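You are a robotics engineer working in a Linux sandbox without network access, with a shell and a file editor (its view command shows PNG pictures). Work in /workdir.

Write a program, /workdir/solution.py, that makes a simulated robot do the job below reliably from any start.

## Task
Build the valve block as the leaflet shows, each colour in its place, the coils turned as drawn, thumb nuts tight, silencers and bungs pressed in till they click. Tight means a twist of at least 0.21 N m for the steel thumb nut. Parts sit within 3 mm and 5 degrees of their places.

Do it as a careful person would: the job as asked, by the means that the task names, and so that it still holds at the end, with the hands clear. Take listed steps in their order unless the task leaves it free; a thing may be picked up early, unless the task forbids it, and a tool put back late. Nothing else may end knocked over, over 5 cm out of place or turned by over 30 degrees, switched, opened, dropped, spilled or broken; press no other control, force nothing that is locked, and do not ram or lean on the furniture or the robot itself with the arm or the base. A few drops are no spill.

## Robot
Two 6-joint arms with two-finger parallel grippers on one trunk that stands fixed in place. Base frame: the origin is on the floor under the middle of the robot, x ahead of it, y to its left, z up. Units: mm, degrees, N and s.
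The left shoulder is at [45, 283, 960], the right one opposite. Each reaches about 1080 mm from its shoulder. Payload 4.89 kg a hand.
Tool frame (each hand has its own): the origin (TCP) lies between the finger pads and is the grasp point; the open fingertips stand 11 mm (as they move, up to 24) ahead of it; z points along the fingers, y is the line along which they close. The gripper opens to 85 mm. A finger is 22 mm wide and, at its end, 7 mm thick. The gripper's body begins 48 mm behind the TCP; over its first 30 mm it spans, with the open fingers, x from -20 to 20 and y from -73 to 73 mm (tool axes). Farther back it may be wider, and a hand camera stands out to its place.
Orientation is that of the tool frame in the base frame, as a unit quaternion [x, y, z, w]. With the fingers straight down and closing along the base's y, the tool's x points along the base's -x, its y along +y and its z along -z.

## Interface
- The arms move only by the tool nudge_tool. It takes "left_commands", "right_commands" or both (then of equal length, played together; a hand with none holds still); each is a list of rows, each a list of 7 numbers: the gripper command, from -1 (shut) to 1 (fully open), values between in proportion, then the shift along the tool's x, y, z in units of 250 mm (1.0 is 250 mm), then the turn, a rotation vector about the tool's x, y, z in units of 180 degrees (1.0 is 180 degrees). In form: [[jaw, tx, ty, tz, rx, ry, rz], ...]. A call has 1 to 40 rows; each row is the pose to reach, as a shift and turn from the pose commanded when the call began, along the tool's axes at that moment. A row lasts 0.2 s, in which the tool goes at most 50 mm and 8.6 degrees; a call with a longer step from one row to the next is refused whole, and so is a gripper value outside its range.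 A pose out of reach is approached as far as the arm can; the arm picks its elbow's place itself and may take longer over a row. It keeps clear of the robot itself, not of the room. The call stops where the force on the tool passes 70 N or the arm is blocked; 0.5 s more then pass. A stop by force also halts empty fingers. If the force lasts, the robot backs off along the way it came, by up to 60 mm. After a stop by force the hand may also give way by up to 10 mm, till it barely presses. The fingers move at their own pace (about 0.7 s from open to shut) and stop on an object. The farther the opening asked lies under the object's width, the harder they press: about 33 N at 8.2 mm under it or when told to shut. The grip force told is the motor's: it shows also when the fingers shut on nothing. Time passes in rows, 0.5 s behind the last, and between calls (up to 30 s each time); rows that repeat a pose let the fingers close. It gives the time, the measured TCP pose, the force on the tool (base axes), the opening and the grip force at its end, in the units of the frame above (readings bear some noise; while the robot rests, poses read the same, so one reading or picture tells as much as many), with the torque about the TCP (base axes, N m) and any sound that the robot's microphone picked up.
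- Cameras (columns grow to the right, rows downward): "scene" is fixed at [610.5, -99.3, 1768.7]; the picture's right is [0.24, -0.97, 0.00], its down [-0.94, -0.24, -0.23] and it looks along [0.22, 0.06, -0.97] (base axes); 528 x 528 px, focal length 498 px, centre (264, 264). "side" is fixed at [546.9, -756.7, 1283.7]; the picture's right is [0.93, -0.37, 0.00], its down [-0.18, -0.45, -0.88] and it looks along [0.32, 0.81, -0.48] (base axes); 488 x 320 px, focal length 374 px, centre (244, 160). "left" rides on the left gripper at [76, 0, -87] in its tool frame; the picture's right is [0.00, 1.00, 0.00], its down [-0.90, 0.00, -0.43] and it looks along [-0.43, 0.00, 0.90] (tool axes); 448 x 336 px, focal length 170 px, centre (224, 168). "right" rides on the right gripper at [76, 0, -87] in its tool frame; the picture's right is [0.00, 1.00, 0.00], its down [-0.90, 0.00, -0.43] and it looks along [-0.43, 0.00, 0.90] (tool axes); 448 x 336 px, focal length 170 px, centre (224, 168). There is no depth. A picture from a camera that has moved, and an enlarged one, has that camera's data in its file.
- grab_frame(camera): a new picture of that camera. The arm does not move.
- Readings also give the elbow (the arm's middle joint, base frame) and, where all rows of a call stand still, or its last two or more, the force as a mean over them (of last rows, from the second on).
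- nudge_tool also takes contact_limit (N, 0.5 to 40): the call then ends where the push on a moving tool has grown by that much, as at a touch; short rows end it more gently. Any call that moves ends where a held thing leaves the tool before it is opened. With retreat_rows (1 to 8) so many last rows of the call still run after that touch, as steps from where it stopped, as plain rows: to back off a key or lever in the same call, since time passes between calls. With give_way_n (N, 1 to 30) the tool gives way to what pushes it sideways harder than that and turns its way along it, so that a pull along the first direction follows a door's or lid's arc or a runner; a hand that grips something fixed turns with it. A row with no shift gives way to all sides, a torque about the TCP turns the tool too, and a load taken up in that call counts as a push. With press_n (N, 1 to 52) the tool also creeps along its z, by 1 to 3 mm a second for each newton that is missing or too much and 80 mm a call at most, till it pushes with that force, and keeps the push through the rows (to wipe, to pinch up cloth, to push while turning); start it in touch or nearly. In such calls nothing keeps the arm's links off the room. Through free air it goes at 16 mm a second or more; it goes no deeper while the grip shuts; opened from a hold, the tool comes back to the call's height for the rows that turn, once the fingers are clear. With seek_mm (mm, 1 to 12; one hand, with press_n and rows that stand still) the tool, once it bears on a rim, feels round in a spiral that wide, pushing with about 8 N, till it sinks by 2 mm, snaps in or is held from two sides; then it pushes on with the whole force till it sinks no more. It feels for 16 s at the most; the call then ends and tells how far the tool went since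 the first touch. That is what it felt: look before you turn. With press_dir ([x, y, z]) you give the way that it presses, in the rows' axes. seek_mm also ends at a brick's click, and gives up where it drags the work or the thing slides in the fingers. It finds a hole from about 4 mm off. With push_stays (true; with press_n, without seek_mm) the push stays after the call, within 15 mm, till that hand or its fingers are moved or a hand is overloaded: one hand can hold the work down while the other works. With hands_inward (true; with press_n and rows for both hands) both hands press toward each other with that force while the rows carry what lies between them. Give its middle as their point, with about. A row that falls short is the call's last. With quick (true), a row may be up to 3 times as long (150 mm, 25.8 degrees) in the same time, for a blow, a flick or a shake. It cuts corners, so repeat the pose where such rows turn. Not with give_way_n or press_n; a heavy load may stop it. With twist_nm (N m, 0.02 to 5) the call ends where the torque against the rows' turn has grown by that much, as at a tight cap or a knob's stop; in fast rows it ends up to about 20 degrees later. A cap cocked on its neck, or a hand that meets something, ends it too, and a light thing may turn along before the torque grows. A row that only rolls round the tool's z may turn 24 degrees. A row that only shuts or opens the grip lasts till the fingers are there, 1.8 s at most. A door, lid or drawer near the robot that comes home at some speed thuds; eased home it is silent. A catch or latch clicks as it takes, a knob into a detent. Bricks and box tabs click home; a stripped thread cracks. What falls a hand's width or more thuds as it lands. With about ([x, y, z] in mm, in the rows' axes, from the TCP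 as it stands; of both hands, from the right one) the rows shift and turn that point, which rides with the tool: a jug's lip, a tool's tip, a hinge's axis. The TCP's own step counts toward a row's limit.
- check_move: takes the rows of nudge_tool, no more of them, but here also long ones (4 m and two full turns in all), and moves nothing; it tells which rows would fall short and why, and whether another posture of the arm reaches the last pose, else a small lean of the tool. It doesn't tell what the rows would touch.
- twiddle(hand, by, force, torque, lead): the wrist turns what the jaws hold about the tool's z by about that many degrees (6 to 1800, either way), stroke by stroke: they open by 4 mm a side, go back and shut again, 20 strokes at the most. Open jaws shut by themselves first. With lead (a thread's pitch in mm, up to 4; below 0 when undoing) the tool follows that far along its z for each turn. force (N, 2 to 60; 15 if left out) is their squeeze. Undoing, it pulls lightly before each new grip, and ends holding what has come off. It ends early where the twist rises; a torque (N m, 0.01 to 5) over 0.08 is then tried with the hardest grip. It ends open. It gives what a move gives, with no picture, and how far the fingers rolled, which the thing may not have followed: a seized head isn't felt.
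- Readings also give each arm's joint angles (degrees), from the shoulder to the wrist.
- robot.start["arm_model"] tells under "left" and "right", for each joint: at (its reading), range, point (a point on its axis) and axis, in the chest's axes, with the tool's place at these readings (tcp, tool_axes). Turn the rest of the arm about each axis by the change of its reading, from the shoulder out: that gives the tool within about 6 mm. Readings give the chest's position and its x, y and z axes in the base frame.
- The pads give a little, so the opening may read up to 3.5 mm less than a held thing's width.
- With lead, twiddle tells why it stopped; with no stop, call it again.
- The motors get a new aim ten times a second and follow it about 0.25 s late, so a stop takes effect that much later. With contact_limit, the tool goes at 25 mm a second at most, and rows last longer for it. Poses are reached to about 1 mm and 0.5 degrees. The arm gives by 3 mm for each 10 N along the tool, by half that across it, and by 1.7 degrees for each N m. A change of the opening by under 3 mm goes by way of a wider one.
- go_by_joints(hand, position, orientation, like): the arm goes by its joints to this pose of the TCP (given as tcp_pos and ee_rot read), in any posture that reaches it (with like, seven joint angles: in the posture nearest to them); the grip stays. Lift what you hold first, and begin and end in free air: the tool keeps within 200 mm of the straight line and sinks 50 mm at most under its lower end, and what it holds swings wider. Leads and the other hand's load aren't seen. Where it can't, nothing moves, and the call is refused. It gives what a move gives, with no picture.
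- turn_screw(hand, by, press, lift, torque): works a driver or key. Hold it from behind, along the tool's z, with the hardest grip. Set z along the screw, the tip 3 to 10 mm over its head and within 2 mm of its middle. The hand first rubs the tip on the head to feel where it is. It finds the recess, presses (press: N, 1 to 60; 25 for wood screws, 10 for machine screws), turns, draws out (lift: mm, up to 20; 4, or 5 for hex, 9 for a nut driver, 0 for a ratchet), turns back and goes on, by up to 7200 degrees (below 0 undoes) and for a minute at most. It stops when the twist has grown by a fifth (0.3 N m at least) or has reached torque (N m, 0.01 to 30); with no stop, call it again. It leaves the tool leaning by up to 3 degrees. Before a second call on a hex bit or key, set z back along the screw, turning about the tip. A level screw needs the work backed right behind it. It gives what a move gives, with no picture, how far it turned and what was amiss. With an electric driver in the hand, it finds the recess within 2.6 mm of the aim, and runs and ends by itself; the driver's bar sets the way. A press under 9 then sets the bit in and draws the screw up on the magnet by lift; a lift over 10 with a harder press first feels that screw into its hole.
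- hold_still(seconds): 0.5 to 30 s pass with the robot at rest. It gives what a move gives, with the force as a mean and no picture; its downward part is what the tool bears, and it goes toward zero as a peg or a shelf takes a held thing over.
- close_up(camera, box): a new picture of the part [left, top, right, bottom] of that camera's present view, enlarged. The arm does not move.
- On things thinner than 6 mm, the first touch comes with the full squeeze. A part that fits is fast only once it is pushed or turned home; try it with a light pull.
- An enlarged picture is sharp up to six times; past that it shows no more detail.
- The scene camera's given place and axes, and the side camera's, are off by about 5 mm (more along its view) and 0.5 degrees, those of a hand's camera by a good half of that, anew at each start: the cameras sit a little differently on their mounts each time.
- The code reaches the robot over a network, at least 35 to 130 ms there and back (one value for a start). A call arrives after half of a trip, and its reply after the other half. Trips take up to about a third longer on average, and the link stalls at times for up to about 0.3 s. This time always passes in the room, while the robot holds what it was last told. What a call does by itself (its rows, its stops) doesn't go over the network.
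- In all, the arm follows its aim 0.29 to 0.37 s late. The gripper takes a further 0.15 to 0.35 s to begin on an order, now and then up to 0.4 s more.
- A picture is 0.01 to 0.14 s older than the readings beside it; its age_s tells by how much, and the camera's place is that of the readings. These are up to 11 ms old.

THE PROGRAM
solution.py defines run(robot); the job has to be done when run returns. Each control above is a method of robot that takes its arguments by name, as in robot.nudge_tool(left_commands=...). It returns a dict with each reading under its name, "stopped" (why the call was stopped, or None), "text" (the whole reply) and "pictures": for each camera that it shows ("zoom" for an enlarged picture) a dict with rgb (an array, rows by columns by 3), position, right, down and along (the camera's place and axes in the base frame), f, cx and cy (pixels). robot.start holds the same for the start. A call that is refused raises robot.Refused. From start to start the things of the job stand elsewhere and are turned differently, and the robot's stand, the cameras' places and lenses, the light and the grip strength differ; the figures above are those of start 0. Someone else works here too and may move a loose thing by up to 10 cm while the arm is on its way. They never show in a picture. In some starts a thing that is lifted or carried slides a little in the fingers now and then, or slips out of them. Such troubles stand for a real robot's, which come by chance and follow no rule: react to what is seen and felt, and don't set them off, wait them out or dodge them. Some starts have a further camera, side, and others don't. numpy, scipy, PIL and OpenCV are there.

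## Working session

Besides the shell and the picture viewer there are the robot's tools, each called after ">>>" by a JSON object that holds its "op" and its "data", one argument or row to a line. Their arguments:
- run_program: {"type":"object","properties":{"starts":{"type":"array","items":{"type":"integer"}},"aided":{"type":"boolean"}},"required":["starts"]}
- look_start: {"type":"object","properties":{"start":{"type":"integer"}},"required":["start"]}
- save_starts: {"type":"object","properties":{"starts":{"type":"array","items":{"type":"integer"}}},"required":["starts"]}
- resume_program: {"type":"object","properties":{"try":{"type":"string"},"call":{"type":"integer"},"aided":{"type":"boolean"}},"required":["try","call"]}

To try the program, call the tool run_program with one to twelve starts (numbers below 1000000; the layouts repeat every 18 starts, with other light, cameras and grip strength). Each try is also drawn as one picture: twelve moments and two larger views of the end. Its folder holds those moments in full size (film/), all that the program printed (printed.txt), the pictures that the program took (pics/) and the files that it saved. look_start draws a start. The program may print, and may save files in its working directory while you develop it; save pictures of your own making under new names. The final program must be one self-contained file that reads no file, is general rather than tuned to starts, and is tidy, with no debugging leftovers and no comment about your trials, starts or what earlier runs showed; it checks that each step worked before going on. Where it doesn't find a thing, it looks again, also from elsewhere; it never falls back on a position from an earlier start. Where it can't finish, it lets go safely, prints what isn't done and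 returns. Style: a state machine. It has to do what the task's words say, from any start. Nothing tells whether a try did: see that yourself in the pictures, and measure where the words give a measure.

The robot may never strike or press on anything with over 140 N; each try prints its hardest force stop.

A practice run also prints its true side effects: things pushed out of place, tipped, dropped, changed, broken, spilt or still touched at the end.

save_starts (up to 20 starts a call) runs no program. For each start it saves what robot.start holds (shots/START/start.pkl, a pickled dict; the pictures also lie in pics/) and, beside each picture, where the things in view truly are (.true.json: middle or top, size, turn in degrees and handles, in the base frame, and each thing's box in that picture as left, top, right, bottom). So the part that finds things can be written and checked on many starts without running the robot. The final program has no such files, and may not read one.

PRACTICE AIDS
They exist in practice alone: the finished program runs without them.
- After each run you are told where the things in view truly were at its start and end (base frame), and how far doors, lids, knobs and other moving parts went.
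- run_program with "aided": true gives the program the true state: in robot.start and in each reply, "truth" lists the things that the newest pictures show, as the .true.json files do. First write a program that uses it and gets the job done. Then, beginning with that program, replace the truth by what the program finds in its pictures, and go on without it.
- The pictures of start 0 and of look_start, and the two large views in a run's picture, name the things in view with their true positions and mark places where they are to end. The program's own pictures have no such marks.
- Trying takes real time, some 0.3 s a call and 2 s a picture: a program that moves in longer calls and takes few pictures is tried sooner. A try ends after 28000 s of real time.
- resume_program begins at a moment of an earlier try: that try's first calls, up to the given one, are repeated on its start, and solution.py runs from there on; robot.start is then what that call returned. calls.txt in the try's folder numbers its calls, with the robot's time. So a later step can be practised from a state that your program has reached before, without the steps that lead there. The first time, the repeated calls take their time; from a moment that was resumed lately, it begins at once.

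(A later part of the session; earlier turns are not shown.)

```bash
cd /workdir && wc -l src/*.py && cat src/f_plan.py
```

```text
   196 src/a_geometry.py
   186 src/b_models.py
   628 src/c_vision.py
   221 src/d_robot.py
   276 src/e_cell.py
   314 src/f_plan.py
   538 src/g_job.py
   134 src/z_debug.py
  2493 total
# ----------------------------------------------------------------------------
# Planning grasps, views and ways
# ----------------------------------------------------------------------------

TRAVEL_HEIGHT = STUD_TOP + 20
FINGER_PLAY, MARGIN = 9.0, 2.0
DEPTHS = (-1, 0, 1, 2, 3, 4, 5, 6, 7, 9, 11, 14)
PUT_DOWN_COST, HOPELESS = 3.0, 40.0


@lru_cache(maxsize=None)
def hand_skin(width):
    return np.vstack([box_skin(spans, 6.0) for spans in gripper_boxes(width)[:-1]]
                     + [box_skin(spans, 10.0) for spans in gripper_boxes(width)[-1:] + HAND_BOXES])


class Grasp:
    """A grip with the hand tilted by `angle` about the line along which the fingers close, `aside` from the pads' middle."""

    def __init__(self, kind, grip, angle, aside):
        self.kind, self.width, self.exact, self.aside = kind, grip.width, grip.exact, aside
        self.cost = grip.cost + abs(aside) / 2
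        self.frame = shift(*grip.point) @ turn(z=grip.yaw) @ turn(x=grip.lean) @ turn(y=angle) @ FINGERS_DOWN
        self.tips = self.frame @ shift(aside, 0, DEPTHS[0])

    def tool(self, depth):
        """The tool's pose on the part, with the fingertips this far past the grip's point."""
        return self.frame @ shift(self.aside, 0, depth - fingertip(self.width))

    @cached_property
    def skin(self):
        half, tip = self.width / 2, fingertip(self.width)
        shut_tips = [(x, side * y, tip) for x in (-11, -4, 4, 11) for y in (half, half + 7) for side in (-1, 1)]
        return np.vstack([hand_skin(self.width + FINGER_PLAY), shut_tips])

    @cached_property
    def depths(self):
        """The depths, shallowest first, at which the pads have a hold and the open hand keeps clear of the part itself."""
        part, skin, least = Obstacles([(self.kind.shape, UPRIGHT)]), hand_skin(self.width + FINGER_PLAY), DEPTHS[0]
        if not self.kind.symmetry and abs(self.frame[2, 1]) < 0.9:
            ends = self.kind.shape[0].corners[[0, -1]] * (0, 0, 1)
            axis = apply(inverse(self.frame), np.linspace(*ends, 20))
            least = axis[np.abs(axis[:, 0] - self.aside) < 9, 2].min(initial=np.inf) + 3
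        return list(itertools.takewhile(lambda depth: part.clearance(apply(self.tool(depth), skin), 2.5) >= 2.5,
                                        (depth for depth in DEPTHS if depth >= least)))


@lru_cache(maxsize=None)
def grasps_of(kind):
    asides = (0,) if kind is BAR else (0, -8, 8)
    return [Grasp(kind, *choice) for choice in itertools.product(kind.grips, np.arange(-180, 180, 7.5), asides)]


def alike(kind, pose):
    """All poses in which the part looks as it does in this one."""
    return [pose @ turn(z=yaw) for yaw in np.arange(0, 360, kind.symmetry or 15)]


def is_above(pose, tool):
    return apart(pose, tool) < 15 and angle_between(pose, tool) < 12


@dataclass(eq=False)
class Hold:
    """A part's pose at one end of a transfer, and how well the hand fits there."""
    cost: float = np.inf
    pose: np.ndarray = None
    depth: float = 0.0


@dataclass(eq=False)
class Transfer:
    cost: float = np.inf
    arm: Arm = None
    grasp: Grasp = None
    source: np.ndarray = None
    goal: np.ndarray = None
    tool: np.ndarray = None   # the tool's pose in the part's frame
    part: Part = None
    seat: np.ndarray = None   # where the part is bound for; None if it is only moved out of the way
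    seats: bool = False       # the goal is that seat, not a place on the bench


class Planner:
    """Plans for the cell as it stands, without the part that is to be moved."""

    def __init__(self, cell, arms, part=None, to_come=()):
        self.cell, self.arms, self.part = cell, arms, part
        # To get round a thin part that lies on its side, the fingertips go right down to the bench.
        floor = cell.level - (MARGIN if part and not part.kind.symmetry else 0)
        self.things = Obstacles([*cell.things(but=part, unseen=True), (WALL, cell.wall), *to_come], floor)
        self.clutter = Obstacles(cell.clutter)
        self.resting = {arm: Obstacles([([box((-95, 260), (-105, 105), (-420, 45))], other.home)]) for arm, other in zip(arms, arms[::-1])}
        self.holds = {}

    def raised(self, tool, body):
        """The pose lifted till what rides with the tool passes over the block."""
        return shift(z=max(0.0, self.cell.level + TRAVEL_HEIGHT - apply(tool, body)[:, 2].min())) @ tool

    def arm_clearance(self, arm, tool):
        centres = arm.links(tool)
        gaps = [group.clearance(centres, LINK_RADIUS + 30) for group in (self.things, self.resting[arm])]
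        return min(*gaps, self.cell.headroom(centres)) - LINK_RADIUS

    def clearance(self, arm, tool, body):
        return min(self.arm_clearance(arm, tool),
                   *(group.clearance(apply(tool, body), 30) for group in (self.things, self.resting[arm])))

    def route(self, arm, start, goal, body):
        """Rows from one raised pose to another; where the direct way is not free, the arm draws in."""
        ends = arm.posture(start), arm.posture(goal)
        needed = min(15, self.clearance(arm, start, body) - 2, self.clearance(arm, goal, body) - 2)
        for draw, rise in ((0, 0), (0.25, 0), (0.5, 40), (1, 80), (0.5, 200)):
            stops = [end + (0, draw * (220 - end[1]), rise, 0, 0, 0) for end in ends] if draw else []
            poses = [start]
            for first, last in zip([ends[0], *stops], [*stops, ends[1]]):
                change = np.abs(last - first)
                count = int(max(np.hypot(16 * change[0], np.hypot(*change[1:3])) / 38, change[[0, 3, 4, 5]].sum() / 7.5)) + 1
                for posture in np.linspace(first, last, count + 1)[1:]:
                    poses += steps_between(poses[-1], arm.within_reach(self.raised(arm.pose_at(posture), body)), ROW_MM)
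            if all(self.clearance(arm, pose, body) >= needed for pose in poses):
                return poses
        raise Setback(f'there is no free way for the {arm.name} arm')

    def lowered(self, arm, way, body):
        """A raised way in short steps and as low as it can go, so that a load would not fall far."""
        def free(pose, margin):
            return arm.strain(pose) < np.inf and min(self.clearance(arm, pose, body), self.clutter.clearance(apply(pose, body), 30)) > margin

        way = way[:1] + [pose for ends in zip(way, way[1:]) for pose in steps_between(*ends, 22)]
        aside = unit(np.cross(way[-1][:3, 3] - way[0][:3, 3], (0, 0, 1)))
        options = []
        for bulge in (0, -60, 60, -120, 120):
            poses = [shift(*aside * bulge * np.sin(phase)) @ pose for phase, pose in zip(np.linspace(0, np.pi, len(way)), way)]
            if not bulge or all(free(pose, 15) and self.cell.inland(pose) > 90 for pose in poses[1:-1]):
                sinks = [max(itertools.takewhile(lambda sink: free(shift(z=-sink) @ pose, 22), range(10, 101, 10)), default=0)
                         for pose in poses]
                sinks = ndimage.grey_erosion(sinks, structure=[-60, -30, 0, 0, 0, -30, -60], mode='nearest')
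                options.append((abs(bulge) / 10 - sinks.mean(), [shift(z=-sink) @ pose for sink, pose in zip(sinks, poses)]))
        poses = min(options, key=lambda option: option[0])[1]
        return poses[:1] + [pose for ends in zip(poses, poses[1:]) for pose in steps_between(*ends, 30)]

    def views(self, arm, point, distance):
        """Raised tool poses from which the hand's camera looks at the point, with their costs."""
        body = hand_skin(FULL_OPENING)
        for yaw, tilt in itertools.product(range(0, 360, 20), (0, -20, 20, -40)):
            tool = shift(*point) @ turn(z=yaw) @ turn(y=tilt) @ FINGERS_DOWN @ shift(*-apply(HandCamera.MOUNT, (0, 0, distance)))
            tool = self.raised(tool, body)
            cost = arm.strain(tool) + abs(tilt) / 40
            on_known_ground = apart(tool, self.cell.block) < WORK_RADIUS - 80 or apart(tool, UPRIGHT) < 600
            if cost < np.inf and on_known_ground and self.clearance(arm, tool, body) > 18:
                yield cost, tool

    def varied_views(self, arm, points, distance):
        """One view of each point, from sides that differ as much as they can."""
        def merit(view):
            return min((angle_between(view[1], tool) for tool in chosen), default=0) / 25 - view[0]

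        chosen = []
        for point in points:
            views = list(self.views(arm, point, distance))
            chosen += [max(views, key=merit)[1]] if views else []
        return sorted(chosen, key=lambda tool: arm.posture(tool)[5])

    def push_from_above(self):
        """The arm, and the tool's pose in the part's frame, with which to set the shut fingertips on the part's top."""
        def cost(option):
            arm, tool = option[0], self.part.pose @ option[1]
            return arm.strain(tool) + arm.at_home + angle_between(arm.aim, tool) / 180 - self.clearance(arm, tool, hand_skin(0)) / 4

        top = shift(z=self.part.kind.corners[:, 2].max() + fingertip(0))
        return min(((arm, top @ turn(z=yaw) @ FINGERS_DOWN) for arm in self.arms for yaw in range(0, 360, 15)), key=cost)

    def hold(self, arm, grasp, pose):
        key = arm, grasp, pose.tobytes()
        if key not in self.holds:
            self.holds[key] = self._try_hold(arm, grasp, pose)
        return self.holds[key]

    def _try_hold(self, arm, grasp, pose):
        if arm.strain(pose @ grasp.tool(-1)) == np.inf:
            return Hold()
        free = itertools.takewhile(lambda depth: self.things.clearance(apply(pose @ grasp.tool(depth), grasp.skin), MARGIN) >= MARGIN,
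                                   grasp.depths)
        for depth in reversed(list(free)):
            tool = pose @ grasp.tool(depth)
            above = self.raised(tool, apply(inverse(tool) @ pose, grasp.kind.corners))
            drawn_in = apart(arm.within_reach(above), above)
            strain = arm.strain(tool) + drawn_in / 3 if drawn_in < 8 else np.inf
            room = self.arm_clearance(arm, tool) if strain < np.inf else 0
            if room > 6:
                skin = apply(tool, grasp.skin)
                cramp = (7 - self.things.clearance(skin + (0, 0, 5), 7)) / 2 + (30 - room) / 12
                return Hold(strain + cramp + 4 * (self.clutter.clearance(skin, 5) < 5), pose, depth)
        return Hold()

    def best_hold(self, arm, grasp, choices, budget, at_hand=0.0):
        """The cheapest of the (cost, pose) choices; `at_hand` is added unless the hand is over it already."""
        best = Hold(budget)
        for cost, pose in sorted(choices, key=lambda choice: choice[0]):
            if cost >= best.cost:
                break
            hold = self.hold(arm, grasp, pose)
            cost += hold.cost
            if cost < best.cost and at_hand and not is_above(arm.aim, pose @ grasp.tool(hold.depth)):
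                cost += at_hand
            if cost < best.cost:
                best = Hold(cost, pose, hold.depth)
        return best if best.pose is not None else Hold()

    def connect(self, grasps, sources, goals, easy_tilt):
        """The cheapest transfer from one of the sources to one of the (cost, pose) goals."""
        def tilt_costs(poses, easy):
            sideways, across, along, height = np.einsum('pi,gij->jgp', np.array(poses)[:, 2], tips)
            costs = (np.degrees(np.arccos(np.clip(-along, -1, 1))) / easy) ** 2 + 10 * np.abs(across)
            over_bench = height - 11 * np.abs(sideways) - spans * np.abs(across) > self.things.level + MARGIN
            return np.where(over_bench & (np.abs(across) < most_lean) & (along < -0.35), costs, np.inf)

        most_lean = 0.55 if self.part.kind is BAR else 0.3
        tips = np.array([grasp.tips for grasp in grasps])
        spans = np.array([[grasp.width / 2 + 7] for grasp in grasps])
        goal_costs, goals = zip(*goals)
        pick_costs = tilt_costs(sources, 35) + [[grasp.cost] for grasp in grasps]
        put_costs = tilt_costs(goals, easy_tilt) + goal_costs
        least = pick_costs.min(axis=1) + put_costs.min(axis=1)
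        best = Transfer(HOPELESS)
        for number in np.argsort(least):
            if least[number] >= best.cost:
                break
            grasp = grasps[number]
            for arm in self.arms:
                budget = best.cost - 0.3 * arm.at_home
                pick = self.best_hold(arm, grasp, zip(pick_costs[number], sources), budget - put_costs[number].min(), at_hand=1.5)
                put = self.best_hold(arm, grasp, zip(put_costs[number], goals), budget - pick.cost)
                depth = min(pick.depth, put.depth)
                cost = 0.3 * arm.at_home + pick.cost + put.cost + max(0, 6 - depth) / 6
                if cost < best.cost:
                    best = Transfer(cost, arm, grasp, pick.pose, put.pose, grasp.tool(depth), self.part)
        return best if best.arm else Transfer()

    def to_seat(self, pose, seat):
        kind = self.part.kind
        grasps = [grasp for grasp in grasps_of(kind) if grasp.exact and not (kind is NUT and grasp.aside)]
        transfer = self.connect(grasps, alike(kind, pose), [(0, goal) for goal in alike(kind, seat)], kind.easy_tilt)
        transfer.seats = True
        return transfer

    def resting_goals(self, attitudes, onward=None):
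        """The (cost, pose) in which the part could be put on a free place; `onward` plans the next transfer from there."""
        kind = self.part.kind
        radius = min(35, np.linalg.norm((kind.corners - kind.centre)[:, :2], axis=1).max())
        shoulders, length = [arm.shoulder for arm in self.arms], 200 * (kind is BAR)
        spots = self.cell.free_spots(radius + 45, length, shoulders) or self.cell.free_spots(radius + 15, length, shoulders)
        poses = [pose for spot in spots for attitude in attitudes
                 for pose in turned_copies(kind, lying(kind, attitude, yaw_of(self.cell.block), spot, self.cell.level))[::2]]
        costs = [PUT_DOWN_COST + (onward(pose).cost if onward else 0) for pose in poses]
        return [(cost, goal) for cost, pose in zip(costs, poses) if cost < np.inf for goal in alike(kind, pose)]

    def to_bench(self, pose, goals):
        kind = self.part.kind
        return self.connect(grasps_of(kind), alike(kind, pose), goals, 45) if goals else Transfer()

    def next_transfer(self, seat):
        """Straight to the seat if that is easy; else to the bench: stood up, turned half way, or at least into the open."""
        pose, attitudes = self.part.pose, BAR_FALLS_FLAT if self.part.kind is BAR else self.part.kind.attitudes
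        best = Transfer() if seat is None or self.part.perched else self.to_seat(pose, seat)
        if best.cost > PUT_DOWN_COST + 4:
            anywhere = self.to_bench(pose, self.resting_goals(attitudes))
            stands = self.resting_goals(attitudes[:1], None if seat is None else lambda rest: self.to_seat(rest, seat))
            best = cheapest([best, self.to_bench(pose, stands)])
            if anywhere.arm and not best.arm and tilt_of(pose) > 135:
                sides = [attitude for attitude in attitudes if 45 < tilt_of(attitude) < 135]
                best = self.to_bench(pose, self.resting_goals(sides, lambda rest: self.to_bench(rest, stands)))
            best = best if best.arm else anywhere
        best.seat = seat
        return best


def cheapest(transfers):
    return min(transfers, key=lambda transfer: transfer.cost, default=Transfer())


def rescue_transfer(cell, arms):
    """Takes a part off the block, or away from it if what is fitted before it would wall it in."""
    steps = BUILD_ORDER[len(cell.fitted):]
    for part in cell.loose:
        if part.seen and part.perched:
            now = Planner(cell, arms, part).next_transfer(None)
            if now.arm:
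                return now
        elif part.seen and BLOCK[0].distance(apply(inverse(cell.block), part.centre)) < 45:
            last = max((number for number, (kind, _) in enumerate(steps) if kind is part.kind), default=0)
            to_come = [(kind.shape, cell.block @ seat) for kind, seat in steps[:last]]
            later = Planner(cell, arms, part, to_come).next_transfer(None)
            if later.cost > PUT_DOWN_COST + 5:
                now = Planner(cell, arms, part).next_transfer(None)
                if now.cost < later.cost - 1:
                    return now
    return None


def choose_transfer(cell, arms, kind, seat):
    """The next transfer on the way to fitting a part of this kind."""
    parts = cell.at_hand(kind)
    transfer = rescue_transfer(cell, arms) or cheapest(Planner(cell, arms, part).next_transfer(seat) for part in parts)
    if not transfer.arm:
        in_the_way = [other for other in cell.loose if other.seen and other not in parts and not other.kind.clicks
                      and any(apart(other.pose, part.pose) < 110 for part in parts)]
        transfer = cheapest(Planner(cell, arms, part).next_transfer(None) for part in in_the_way)
    if not transfer.arm:
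        raise Setback(f'no hand can get at the {kind.name}')
    return transfer
```

```bash
cd /workdir && cat src/e_cell.py
```

```text
# ----------------------------------------------------------------------------
# What is known about the bench and the things on it
# ----------------------------------------------------------------------------

WORK_RADIUS, CLOSE_BY, CLUTTER_HEIGHT = 560.0, 400.0, 70.0


@dataclass(eq=False)
class Part:
    kind: Kind
    pose: np.ndarray
    seen: bool = True        # it was there at the last look
    measured: bool = False   # a hand has looked at it from close by
    tumbled: bool = False    # it fell, and may have turned over
    perched: bool = False    # it lies on or against something
    lost_at: np.ndarray = None   # where it went out of sight, till a close look has found it again

    @property
    def centre(self):
        return apply(self.pose, self.kind.centre)

    @property
    def last_trace(self):
        return self.centre if self.lost_at is None else self.lost_at


def is_over(slab, pose, points):
    return slab.distance(apply(inverse(pose), points) * (1, 1, 0) + (0, 0, 1)) < 0


class Cell:
    MAP_STEP = 5.0

    def __init__(self, block):
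        self.block = block
        self.leaflet = self.rack = self.cradle = None
        self.loose, self.fitted = [], []
        self.grid = self.surface = self.charted = self.room = None
        self.clutter, self.decoys = [], []

    @property
    def level(self):
        return self.block[2, 3]

    @property
    def wall(self):
        """The wall is right behind the leaflet; where that is not seen, all is shunned that could be the leaflet."""
        if self.leaflet is None:
            return self.block @ shift(y=170)
        return self.block @ shift(y=apply(inverse(self.block) @ self.leaflet, LEAFLET[0].corners)[:, 1].max())

    def fixtures(self):
        poses = self.block, self.leaflet, self.rack, self.cradle
        return [(shape, pose) for shape, pose in zip((BLOCK, LEAFLET, RACK, CRADLE), poses) if pose is not None]

    def things(self, but=None, unseen=False):
        return self.fixtures() + [(part.kind.shape, part.pose) for part in self.fitted + self.loose
                                  if part is not but and (part.seen or unseen)]

    def lacks(self, kind):
        known = sum(part.kind is kind and part.seen for part in self.fitted + self.loose)
        return known < sum(needed is kind for needed, _ in BUILD_ORDER)

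    def at_hand(self, kind):
        return [part for part in self.loose if part.kind is kind and part.seen]

    def add(self, sighting, perched=False):
        """Takes up a sure sighting, in place of a like part that was lost from view."""
        if sighting.sure and self.lacks(sighting.kind):
            lost = [part for part in self.loose if part.kind is sighting.kind and not part.seen]
            part = Part(sighting.kind, sighting.pose, tumbled=perched or tilt_of(sighting.pose) > 45, perched=perched)
            if lost:
                former = min(lost, key=lambda other: apart(other.pose, part.pose))
                part.tumbled |= former.tumbled or tilt_of(former.pose) > 45
                part.lost_at = former.last_trace
                self.loose.remove(former)
            self.loose.append(part)
            if sighting.kind is BAR and self.cradle is None:
                self.cradle = shift(z=-CRADLE_TOP) @ sighting.pose
            elif sighting.kind is BAR:
                part.tumbled = True

    def credible(self, picture, sighting, others):
        """Much looks a little like a nut, and anything may stand on unknown ground: there it takes bare bench all round.

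        Where a part was seen in error before, it also takes a look from close by.
        """
        kind, centre = sighting.kind, sighting.centre
        doubtful = any(np.linalg.norm((centre - decoy)[:2]) < 15 for decoy in self.decoys)
        if not sighting.sure or doubtful and np.linalg.norm(picture.eye - centre) > CLOSE_BY:
            return False
        if self.look_up(self.charted, centre) and sighting.score > 1.58 * (kind is NUT or doubtful):
            return True
        return Patch(picture, kind, centre, others, kind.colour).isolation(sighting.pose) > 0.93

    def observe(self, picture, centre, reach):
        """Checks the known parts round this point, and looks there for those that are lacking."""
        for part in self.loose:
            others = self.things(but=part)
            if np.linalg.norm((part.centre - centre)[:2]) < reach and picture.shows(part.kind.shape[0], part.pose, others):
                self._recheck(picture, part, others)
        self.seek(picture, centre, reach)

    def seek(self, picture, centre, reach):
        centre = np.r_[centre[:2], self.level]
        self.find_bar(picture, centre, reach)
        self._find_in_rack(picture, centre, reach)
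        if self.lacks(NUT) and any(part.kind is NUT and part.tumbled for part in self.loose):
            self._find_nut_on_block(picture)
        for colour in dict.fromkeys(kind.colour for kind in KINDS if kind is not BAR):
            self._find_lying(picture, centre, reach, [kind for kind in KINDS if kind.colour == colour])

    def _recheck(self, picture, part, others):
        kind = part.kind
        if part.perched:
            pose, edges = refine(picture, kind.shape, part.pose, level_spread(kind, part.pose), (3, 2, 1.5, 1.2), others)
            sighting = Sighting(kind, pose, 0.0, edges + 0.1)
        elif kind is BAR and part.tumbled:
            sighting = identify_fallen_bar(picture, part.centre, yaw_of(part.pose), self.level, others)
        elif kind is not BAR and apply(part.pose, kind.corners)[:, 2].min() < self.level + 2.5:
            sighting = identify_lying(picture, [kind], part.centre, self.level, others, part.pose)
            if sighting.score < 1.65 and np.linalg.norm(sighting.centre - part.centre) > 4:
                again = identify_lying(picture, [kind], sighting.centre, self.level, others)
                sighting = again if again.score > sighting.score + 0.05 else sighting
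        else:
            sighting = identify(picture, kind, [part.pose], others)
        in_place = np.linalg.norm(sighting.centre - part.centre) < 5
        part.seen = part.seen and in_place and (sighting.sure or sighting.edges > 0.55) or self.credible(picture, sighting, others)
        if part.seen and not (in_place and part.measured and np.linalg.norm(picture.eye - part.centre) > CLOSE_BY):
            part.tumbled |= sighting.pose[:3, 2] @ part.pose[:3, 2] < 0.5
            part.pose = sighting.pose

    def find_bar(self, picture, centre, reach):
        if self.lacks(BAR):
            size = np.ptp(BAR.corners, axis=0)
            for slab in find_slabs(picture, BAR.colour, size[:2], centre + (0, 0, CRADLE_TOP), reach, others=self.fixtures()[:2]):
                if self.cradle is None:
                    self.add(identify(picture, BAR, [lying(BAR, UPRIGHT, yaw_of(slab), slab[:3, 3], slab[2, 3])], self.things()))
                else:
                    self.add(identify_fallen_bar(picture, slab[:3, 3], yaw_of(slab), self.level, self.things()))

    def _find_in_rack(self, picture, centre, reach):
        slots = [] if self.rack is None else [self.rack @ shift(x, 0, RACK_TOP - PIN_LENGTH) for x in RACK_SLOTS]
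        for slot in slots:
            if apart(slot, shift(*centre)) < reach and not any(part.seen and apart(part.pose, slot) < 15 for part in self.loose):
                self.add(max((identify(picture, kind, [slot], self.things()) for kind in (SILENCER, BUNG)),
                             key=lambda sighting: sighting.score))

    def _find_lying(self, picture, centre, reach, kinds):
        if not any(map(self.lacks, kinds)):
            return
        step = 2.0
        thickness = min(np.ptp(kind.shape[0].corners[:, 0]) for kind in kinds)
        grid = level_grid(centre + (0, 0, thickness / 2), reach, step)
        allowed = self.look_up(self.surface, grid) & (np.linalg.norm((grid - centre)[..., :2], axis=2) < reach)
        for point in seeds(picture, kinds[0].colour, grid, allowed, self.things(), thickness / step):
            others = self.things()
            if any(map(self.lacks, kinds)) and np.isinf(picture.cover(others, point[None] - picture.eye)[0]):
                sighting = identify_lying(picture, kinds, point, self.level, others)
                if self.credible(picture, sighting, others):
                    self.add(sighting)

    def traces(self, picture, centre, reach, kind):
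        """Frames where the picture shows this part's colour on or against something, the nearest first."""
        step, others = 2.0, self.things()
        thickness = np.ptp(kind.shape[0].corners, axis=0).min()
        grid = level_grid(centre, reach, step)
        if kind is BAR:
            marks = find_slabs(picture, kind.key, np.ptp(kind.corners, axis=0)[:2], centre, reach + kind.radius, others=self.fixtures()[1:2])
        else:
            points = seeds(picture, kind.key, grid, self.look_up(self.charted, grid), look_alikes(others, kind.key), thickness / step)
            marks = [shift(*point) for point in sorted(points, key=lambda point: np.linalg.norm(point - centre))]
        for mark in marks:
            ray = picture.on_level(picture.project(mark[:3, 3]), self.level) - picture.eye
            point = picture.eye + ray * min(1, cover(others, picture.eye, ray[None])[0]) - unit(ray) * thickness * 0.7
            yield shift(*point) @ turn(z=yaw_of(mark))

    def find_perched(self, pictures, trace, kind):
        guesses = [guess for attitude in kind.attitudes + (UPRIGHT,) * kind.clicks
                   for guess in turned_copies(kind, trace @ attitude @ shift(*-kind.centre))]
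        self.add(identify_perched(pictures, kind, guesses, self.level, self.things()), perched=True)

    def _find_nut_on_block(self, picture):
        """On the plate or the bar a nut does not stand out by its colour, so it is sought by its round outline."""
        others = self.things()
        for slab, place in [(BAR_SHAPE[0], part.pose) for part in self.fitted if part.kind is BAR] + [(BLOCK[0], self.block)]:
            top = apply(place, (0, 0, slab.corners[:, 2].max()))
            grid = level_grid(top + NUT.centre, 150, 1.0)
            for point in rings(picture, grid, is_over(slab, place, grid), np.ptp(NUT.corners[:, 0]) / 2):
                guesses = [lying(NUT, attitude, 0, point, top[2]) for attitude in (UPRIGHT, NUT_TURNED_OVER)]
                pose, share = best_fit(picture, NUT.shape, guesses, level_spread(NUT, UPRIGHT), (4, 3, 2, 1.2, 1), others)
                if share > 0.7 and picture.shows(NUT.shape[0], pose, others):
                    self.add(Sighting(NUT, pose, share, share), perched=True)

    def offset_of(self, part, picture):
        """How far the picture shows the part from where it should be, and the share of its edges that it shows."""
        if picture is None:
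            return 0.0, 0.0
        kind = part.kind
        pose, share = refine(picture, kind.shape, part.pose, level_spread(kind, part.pose), (3, 2, 1.2, 1), self.things(but=part))
        return misfit(kind, pose, part.pose), share

    def map_bench(self, picture):
        """Notes how far the bench goes, where it is bare, and what else stands on it."""
        self.grid = level_grid(self.block[:3, 3], 800, self.MAP_STEP)
        pixels = picture.project(self.grid)
        bare = ndimage.binary_opening(picture.colour_at('bench', pixels) > 0.5, np.ones((3, 3)))
        wide = cv2.findNonZero(ndimage.binary_opening(bare, np.ones((11, 11))).astype(np.uint8))
        if wide is None:
            raise Setback('the bench is not in view')
        top = cv2.fillConvexPoly(np.zeros(bare.shape, np.uint8), cv2.convexHull(wide), 1) > 0
        self.surface = top | ~picture.holds(pixels, 10)
        self.room = ndimage.distance_transform_edt(bare & top) * self.MAP_STEP
        known = np.isfinite(picture.cover(self.things(), self.grid.reshape(-1, 3) - picture.eye)).reshape(bare.shape)
        unknown = ndimage.binary_erosion(top, iterations=4) & ~bare & ~ndimage.binary_dilation(known, iterations=4)
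        labels, count = ndimage.label(unknown)
        self.clutter, self.charted = [], top & picture.holds(pixels, 40)
        for label in range(1, count + 1):
            points = self.grid[labels == label]
            if len(points) > 150:
                (x, y), (length, width), yaw = cv2.minAreaRect(points[:, :2].astype(np.float32))
                lump = box((-length / 2, length / 2), (-width / 2, width / 2), (0, CLUTTER_HEIGHT))
                self.clutter.append(([lump], shift(x, y, self.level) @ turn(z=yaw)))
                self.charted &= lump.distance(apply(inverse(self.clutter[-1][1]), self.grid)) > 35

    def look_up(self, chart, points):
        cells = np.clip(np.round((points - self.grid[0, 0]) / self.MAP_STEP).astype(int), 0, len(chart) - 1)
        return chart[cells[..., 1], cells[..., 0]]

    def headroom(self, points):
        """How far the lowest of these points is above what may stand on unknown ground."""
        if self.charted is None:
            return np.inf
        unknown = self.look_up(self.surface, points) & ~self.look_up(self.charted, points)
        return points[unknown, 2].min(initial=np.inf) - self.level - CLUTTER_HEIGHT

    def inland(self, pose):
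        """How far this is from the bench's edge."""
        return self.look_up(ndimage.distance_transform_edt(self.surface), pose[:3, 3]) * self.MAP_STEP

    def last_trace(self):
        """Where a part was last lost from view."""
        return next((part.last_trace for part in reversed(self.loose) if not part.seen), self.block[:3, 3])

    def lookouts(self, reach):
        """Points round which circles of this reach cover the bench, beginning where a part was lost."""
        first = self.last_trace()
        points = level_grid(np.r_[first[:2], self.level], 1100, 1.35 * reach).reshape(-1, 3)
        beside = self.look_up(ndimage.distance_transform_edt(~self.surface), points) * self.MAP_STEP
        points = points[(beside < 0.7 * reach) & (np.linalg.norm(points - self.block[:3, 3], axis=1) < WORK_RADIUS + reach / 2)]
        return sorted(points, key=lambda point: np.linalg.norm(point - first))

    def hiding_places(self):
        """Close-set points at which a lost part could lie, the likeliest first."""
        points = self.grid[::3, ::3][self.surface[::3, ::3]] + (0, 0, 8)
        points = points[np.linalg.norm(points - self.block[:3, 3], axis=1) < WORK_RADIUS]
        points[is_over(BLOCK[0], self.block, points), 2] += PLATE_TOP
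        for shape, pose in self.things():
            points = points[np.min([solid.distance(apply(inverse(pose), points)) for solid in shape], axis=0) > 5]
        return points[np.argsort(np.linalg.norm(points - self.last_trace(), axis=1))]

    def free_spots(self, radius, length, shoulders, count=3):
        """Bare places near the block and in easy reach of both arms: round, or drawn out by `length` alongside it."""
        points = self.grid[::3, ::3].reshape(-1, 3)
        for offset in np.outer(np.unique(np.linspace(-length / 2, length / 2, 5)), self.block[:3, 0]):
            points = points[self.look_up(self.room, points + offset) > radius]
            for shape, pose in self.things(unseen=True):
                points = points[shape[0].distance(apply(inverse(pose), points + offset)) > radius]
        far = np.max([np.linalg.norm((points - shoulder)[:, :2], axis=1) for shoulder in shoulders], axis=0)
        spots = []
        for point in points[np.argsort(np.linalg.norm(points - self.block[:3, 3], axis=1) + 2 * np.maximum(far - 860, 0))]:
            if len(spots) < count and all(np.linalg.norm(point - spot) > 110 for spot in spots):
                spots.append(point)
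        return spots
```

```bash
cd /workdir && cat src/d_robot.py
```

```text
# ----------------------------------------------------------------------------
# The robot
# ----------------------------------------------------------------------------


class Camera:
    def __init__(self, robot, name):
        self.robot, self.name = robot, name
        self.frame = robot.grab_frame(camera=name)['pictures'][name]
        self.tint = colour_cast(np.asarray(self.frame['rgb']))
        self.correction = np.eye(4)

    def stated(self):
        return stated_pose(self.frame)

    def screens(self):
        return []

    def overview(self):
        data = self.robot.grab_frame(camera=self.name)['pictures'][self.name]
        self.tint = colour_cast(np.asarray(data['rgb']))
        return Picture(data, self.correction, self.tint, self.screens())

    def align_to(self, block):
        """Corrects the camera's pose so that it sees the block where it is."""
        picture = self.close_up(apply(block, BLOCK[0].centre), 340)
        guesses = [block @ shift(x, y) for x in (0, -12, 12) for y in (0, -12, 12)]
        seen, share = best_fit(picture, BLOCK, guesses, (10, 10, 10, 0, 0, 1), (10, 7, 4, 2, 1.5))
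        if share > 0.5:
            self.correction = inverse(picture.stated) @ block @ inverse(seen) @ picture.pose

    def close_up(self, point, span):
        """A picture that is `span` mm high at this point."""
        size = np.array(np.shape(self.frame['rgb'])[1::-1])
        local = apply(inverse(self.stated() @ self.correction), point)
        scale = self.frame['f'] / max(local[2], 20)
        extent = size * np.clip(span * scale / size[1], 1 / 6, 1)
        corner = np.clip(local[:2] * scale + (size - extent) / 2, 0, size - extent)
        reply = self.robot.close_up(camera=self.name, box=np.r_[corner, np.minimum(corner + extent, size)].tolist())
        return Picture(reply['pictures']['zoom'], self.correction, self.tint, self.screens())


class HandCamera(Camera):
    MOUNT = shift(76, 0, -87) @ turn(y=-25.5) @ turn(z=90)

    def __init__(self, arm):
        super().__init__(arm.robot, arm.name)
        self.arm = arm

    def stated(self):
        return self.arm.pose @ self.MOUNT

    def screens(self):
        return [(gripper_shape(self.arm.width), self.arm.pose)]


FINGERS_DOWN = turn(y=180)
UPPER_ARM, FOREARM, WRIST_ASIDE, WRIST_AHEAD, HAND_LENGTH = 425.0, 392.0, 134.0, 100.0, 242.0
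FULL_STRETCH, LINK_RADIUS = 815.0, 46.0
ROW_MM, ROW_DEGREES = 45.0, 8.0


def steps_between(start, goal, step):
    """Poses on the straight way to the goal, at most `step` mm and one row's turn apart."""
    change = inverse(start) @ goal
    six = np.r_[change[:3, 3], rotation_vector(change)]
    count = int(max(np.linalg.norm(six[:3]) / step, np.linalg.norm(six[3:]) / ROW_DEGREES)) + 1
    return [start @ twist(six * number / count) for number in range(1, count + 1)]


class Arm:
    """One arm with its gripper and camera. `aim` is the pose that it was last told to take."""

    def __init__(self, robot, name):
        self.robot, self.name = robot, name
        self.side = 1 if name == 'left' else -1
        self.shoulder = np.array([60.0, 420.0 * self.side, 960.0])
        self.home = shift(330, 330 * self.side, 1060) @ FINGERS_DOWN
        self.reading = robot.hold_still(seconds=0.5)
        self.aim = self.pose
        self.opening = min(self.width, FULL_OPENING)
        self.camera = HandCamera(self)
        self.block = None
        self.heard_click = False

    @property
    def pose(self):
        pose = shift(*self.reading[self.name + '_tcp_pos'])
        pose[:3, :3] = Rotation.from_quat(self.reading[self.name + '_ee_rot']).as_matrix()
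        return pose

    @property
    def width(self):
        return float(self.reading[self.name + '_grip_width'])

    @property
    def squeeze(self):
        return float(self.reading[self.name + '_gripper_force'])

    @property
    def at_home(self):
        return np.linalg.norm(self.pose[:3, 3] - self.home[:3, 3]) < 10

    def posture(self, pose):
        """Heading, the forearm's end (out and up from the shoulder), and the wrist's pitch, lean and roll."""
        wrist = apply(pose, (0, 0, -HAND_LENGTH)) - self.shoulder
        out = np.sqrt(max(wrist[0] ** 2 + wrist[1] ** 2 - WRIST_ASIDE ** 2, 1.0))
        heading = np.degrees(np.arctan2(wrist[1], wrist[0]) + self.side * np.arctan2(WRIST_ASIDE, out))
        pitch, lean, roll = Rotation.from_matrix((turn(z=-heading) @ pose @ FINGERS_DOWN)[:3, :3]).as_euler('YXZ', degrees=True)
        end = np.array([out, 0, wrist[2]]) - apply(turn(y=pitch), (WRIST_AHEAD, 0, 0))
        return np.array([heading, end[0], end[2], pitch, lean, roll])

    def pose_at(self, posture):
        heading, out, up, pitch, lean, roll = posture
        return (shift(*self.shoulder) @ turn(z=heading) @ shift(out, -self.side * WRIST_ASIDE, up) @ turn(y=pitch)
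                @ shift(x=WRIST_AHEAD) @ turn(x=lean) @ shift(z=-HAND_LENGTH) @ turn(z=roll) @ FINGERS_DOWN)

    def within_reach(self, pose):
        """The pose, drawn in towards the shoulder if it lies beyond the arm's length."""
        posture = self.posture(pose)
        posture[1] = min(posture[1], np.sqrt(FULL_STRETCH ** 2 - posture[2] ** 2) - 0.01)
        return self.pose_at(posture)

    def strain(self, pose):
        """How awkward the pose is for this arm; inf if it is out of reach."""
        _, out, up, pitch, lean, roll = self.posture(pose)
        stretch = np.hypot(out, up)
        if not (stretch < FULL_STRETCH and out > 120 and -75 < pitch < 40 and abs(lean) < 55 and abs(roll) < 165):
            return np.inf
        return float(np.maximum(0, [(stretch - 785) / 15, (220 - out) / 60, (abs(roll) - 110) / 40, pitch / 40]).sum())

    def links(self, pose):
        """Centres of balls that enclose the wrist and the forearm."""
        heading, out, up = self.posture(pose)[:3]
        stretch = np.hypot(out, up)
        bend = np.arccos(np.clip((stretch ** 2 + UPPER_ARM ** 2 - FOREARM ** 2) / (2 * stretch * UPPER_ARM), -1, 1))
        elbow = apply(turn(y=-np.degrees(np.arctan2(up, out) + bend)), (UPPER_ARM, 0, 0))
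        elbow, end, outer, inner = apply(shift(*self.shoulder) @ turn(z=heading),
                                         [elbow] + [(out, self.side * aside, up) for aside in (-7, 15, -WRIST_ASIDE - 15)])
        flange, wrist = apply(pose, [(0, 0, -175), (0, 0, -HAND_LENGTH)])
        return np.vstack([np.linspace(*ends) for ends in ((elbow, end, 12), (outer, inner, 7), (inner, wrist, 4), (wrist, flange, 4))])

    def _rows(self, poses, **options):
        changes = [inverse(self.aim) @ pose for pose in poses]
        rows = [np.r_[2 * self.opening / FULL_OPENING - 1, change[:3, 3] / 250, rotation_vector(change) / 180].tolist()
                for change in changes]
        self.reading = self.robot.nudge_tool(**{self.name + '_commands': rows}, **options)
        self.aim = self.pose if 'out of reach' in self.reading['text'] else poses[-1]
        sounds = [line for line in self.reading['text'].splitlines() if line.startswith('heard')]
        self.heard_click |= any('snap' in sound or 'click' in sound for sound in sounds)

    def _lose_aim(self, height_only=False):
        self.aim = shift(z=self.pose[2, 3] - self.aim[2, 3]) @ self.aim if height_only else self.pose

    def follow(self, poses):
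        """Goes through these poses in free air."""
        for first in range(0, len(poses), 20):
            stage = poses[first:first + 20]
            self._rows(stage)
            if self.reading['stopped'] or np.linalg.norm(self.pose[:3, 3] - stage[-1][:3, 3]) > 25:
                self._lose_aim()
                raise Setback(f"the {self.name} arm stopped short: {self.reading['stopped'] or 'out of reach'}")

    def land(self, goal):
        """Goes to the goal and ends with short downward rows, which the arm follows most exactly."""
        near, last = shift(z=5) @ goal, [shift(z=2.5) @ goal, goal]
        self.follow(steps_between(self.aim, near, 25) + last)
        if np.linalg.norm(self.pose[:3, 3] - goal[:3, 3]) > 1.6 or angle_between(self.pose, goal) > 0.8:
            self.settle(self.within_reach(near))
            self.follow(last)

    def lift(self, height, gently=15.0):
        """Rises straight up, slowly at first."""
        clear = shift(z=min(height, gently)) @ self.aim
        way = steps_between(self.aim, clear, 5) + steps_between(clear, shift(z=height) @ self.aim, 35)
        self.follow([self.within_reach(pose) for pose in way])

    def feel(self, goal, limit):
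        """Sinks towards a goal below till it touches; tells by how much it stayed short."""
        slow = shift(z=min((self.aim[2, 3] - goal[2, 3]) / 2, 30)) @ goal
        self._rows(steps_between(self.aim, slow, 6) + steps_between(slow, goal, 2.6), contact_limit=limit)
        if self.reading['stopped']:
            self._lose_aim(height_only=True)
        return self.pose[2, 3] - goal[2, 3]

    def press(self, force, **options):
        """Presses straight down, then eases off."""
        down = (-self.aim[2, :3]).tolist()
        self._rows([self.aim] * 6, press_n=force, press_dir=down, **options)
        if force > 4:
            self._rows([self.aim] * 5, press_n=1.5, press_dir=down)
        self._lose_aim(height_only=True)

    def wait(self):
        self.reading = self.robot.hold_still(seconds=1)

    def grip(self, opening):
        self.opening = min(opening, FULL_OPENING)
        self._rows([self.aim])

    def settle(self, goal):
        """A short move in free air that sets the commanded pose outright, as rows only shift it."""
        self.reading = self.robot.go_by_joints(
            hand=self.name, position=goal[:3, 3].tolist(), orientation=Rotation.from_matrix(goal[:3, :3]).as_quat().tolist(),
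            like=self.reading[self.name + '_joint angles'])
        self.aim = goal

    def screw(self, degrees, torque):
        """Runs the held nut down; tells how far it turned and whether the torque was reached."""
        self.reading = self.robot.twiddle(hand=self.name, by=degrees, torque=torque, lead=THREAD_PITCH)
        self.opening = self.width
        self._lose_aim()
        return self.reading['fingers rolled'], 'rose to the torque' in (self.reading['stopped'] or '')

    def unscrew(self):
        """Takes a nut off again, and keeps hold of it."""
        self.reading = self.robot.twiddle(hand=self.name, by=-1800, force=40, lead=-THREAD_PITCH)
        self.opening = self.width if self.width > 32 else 0
        self._lose_aim()
```

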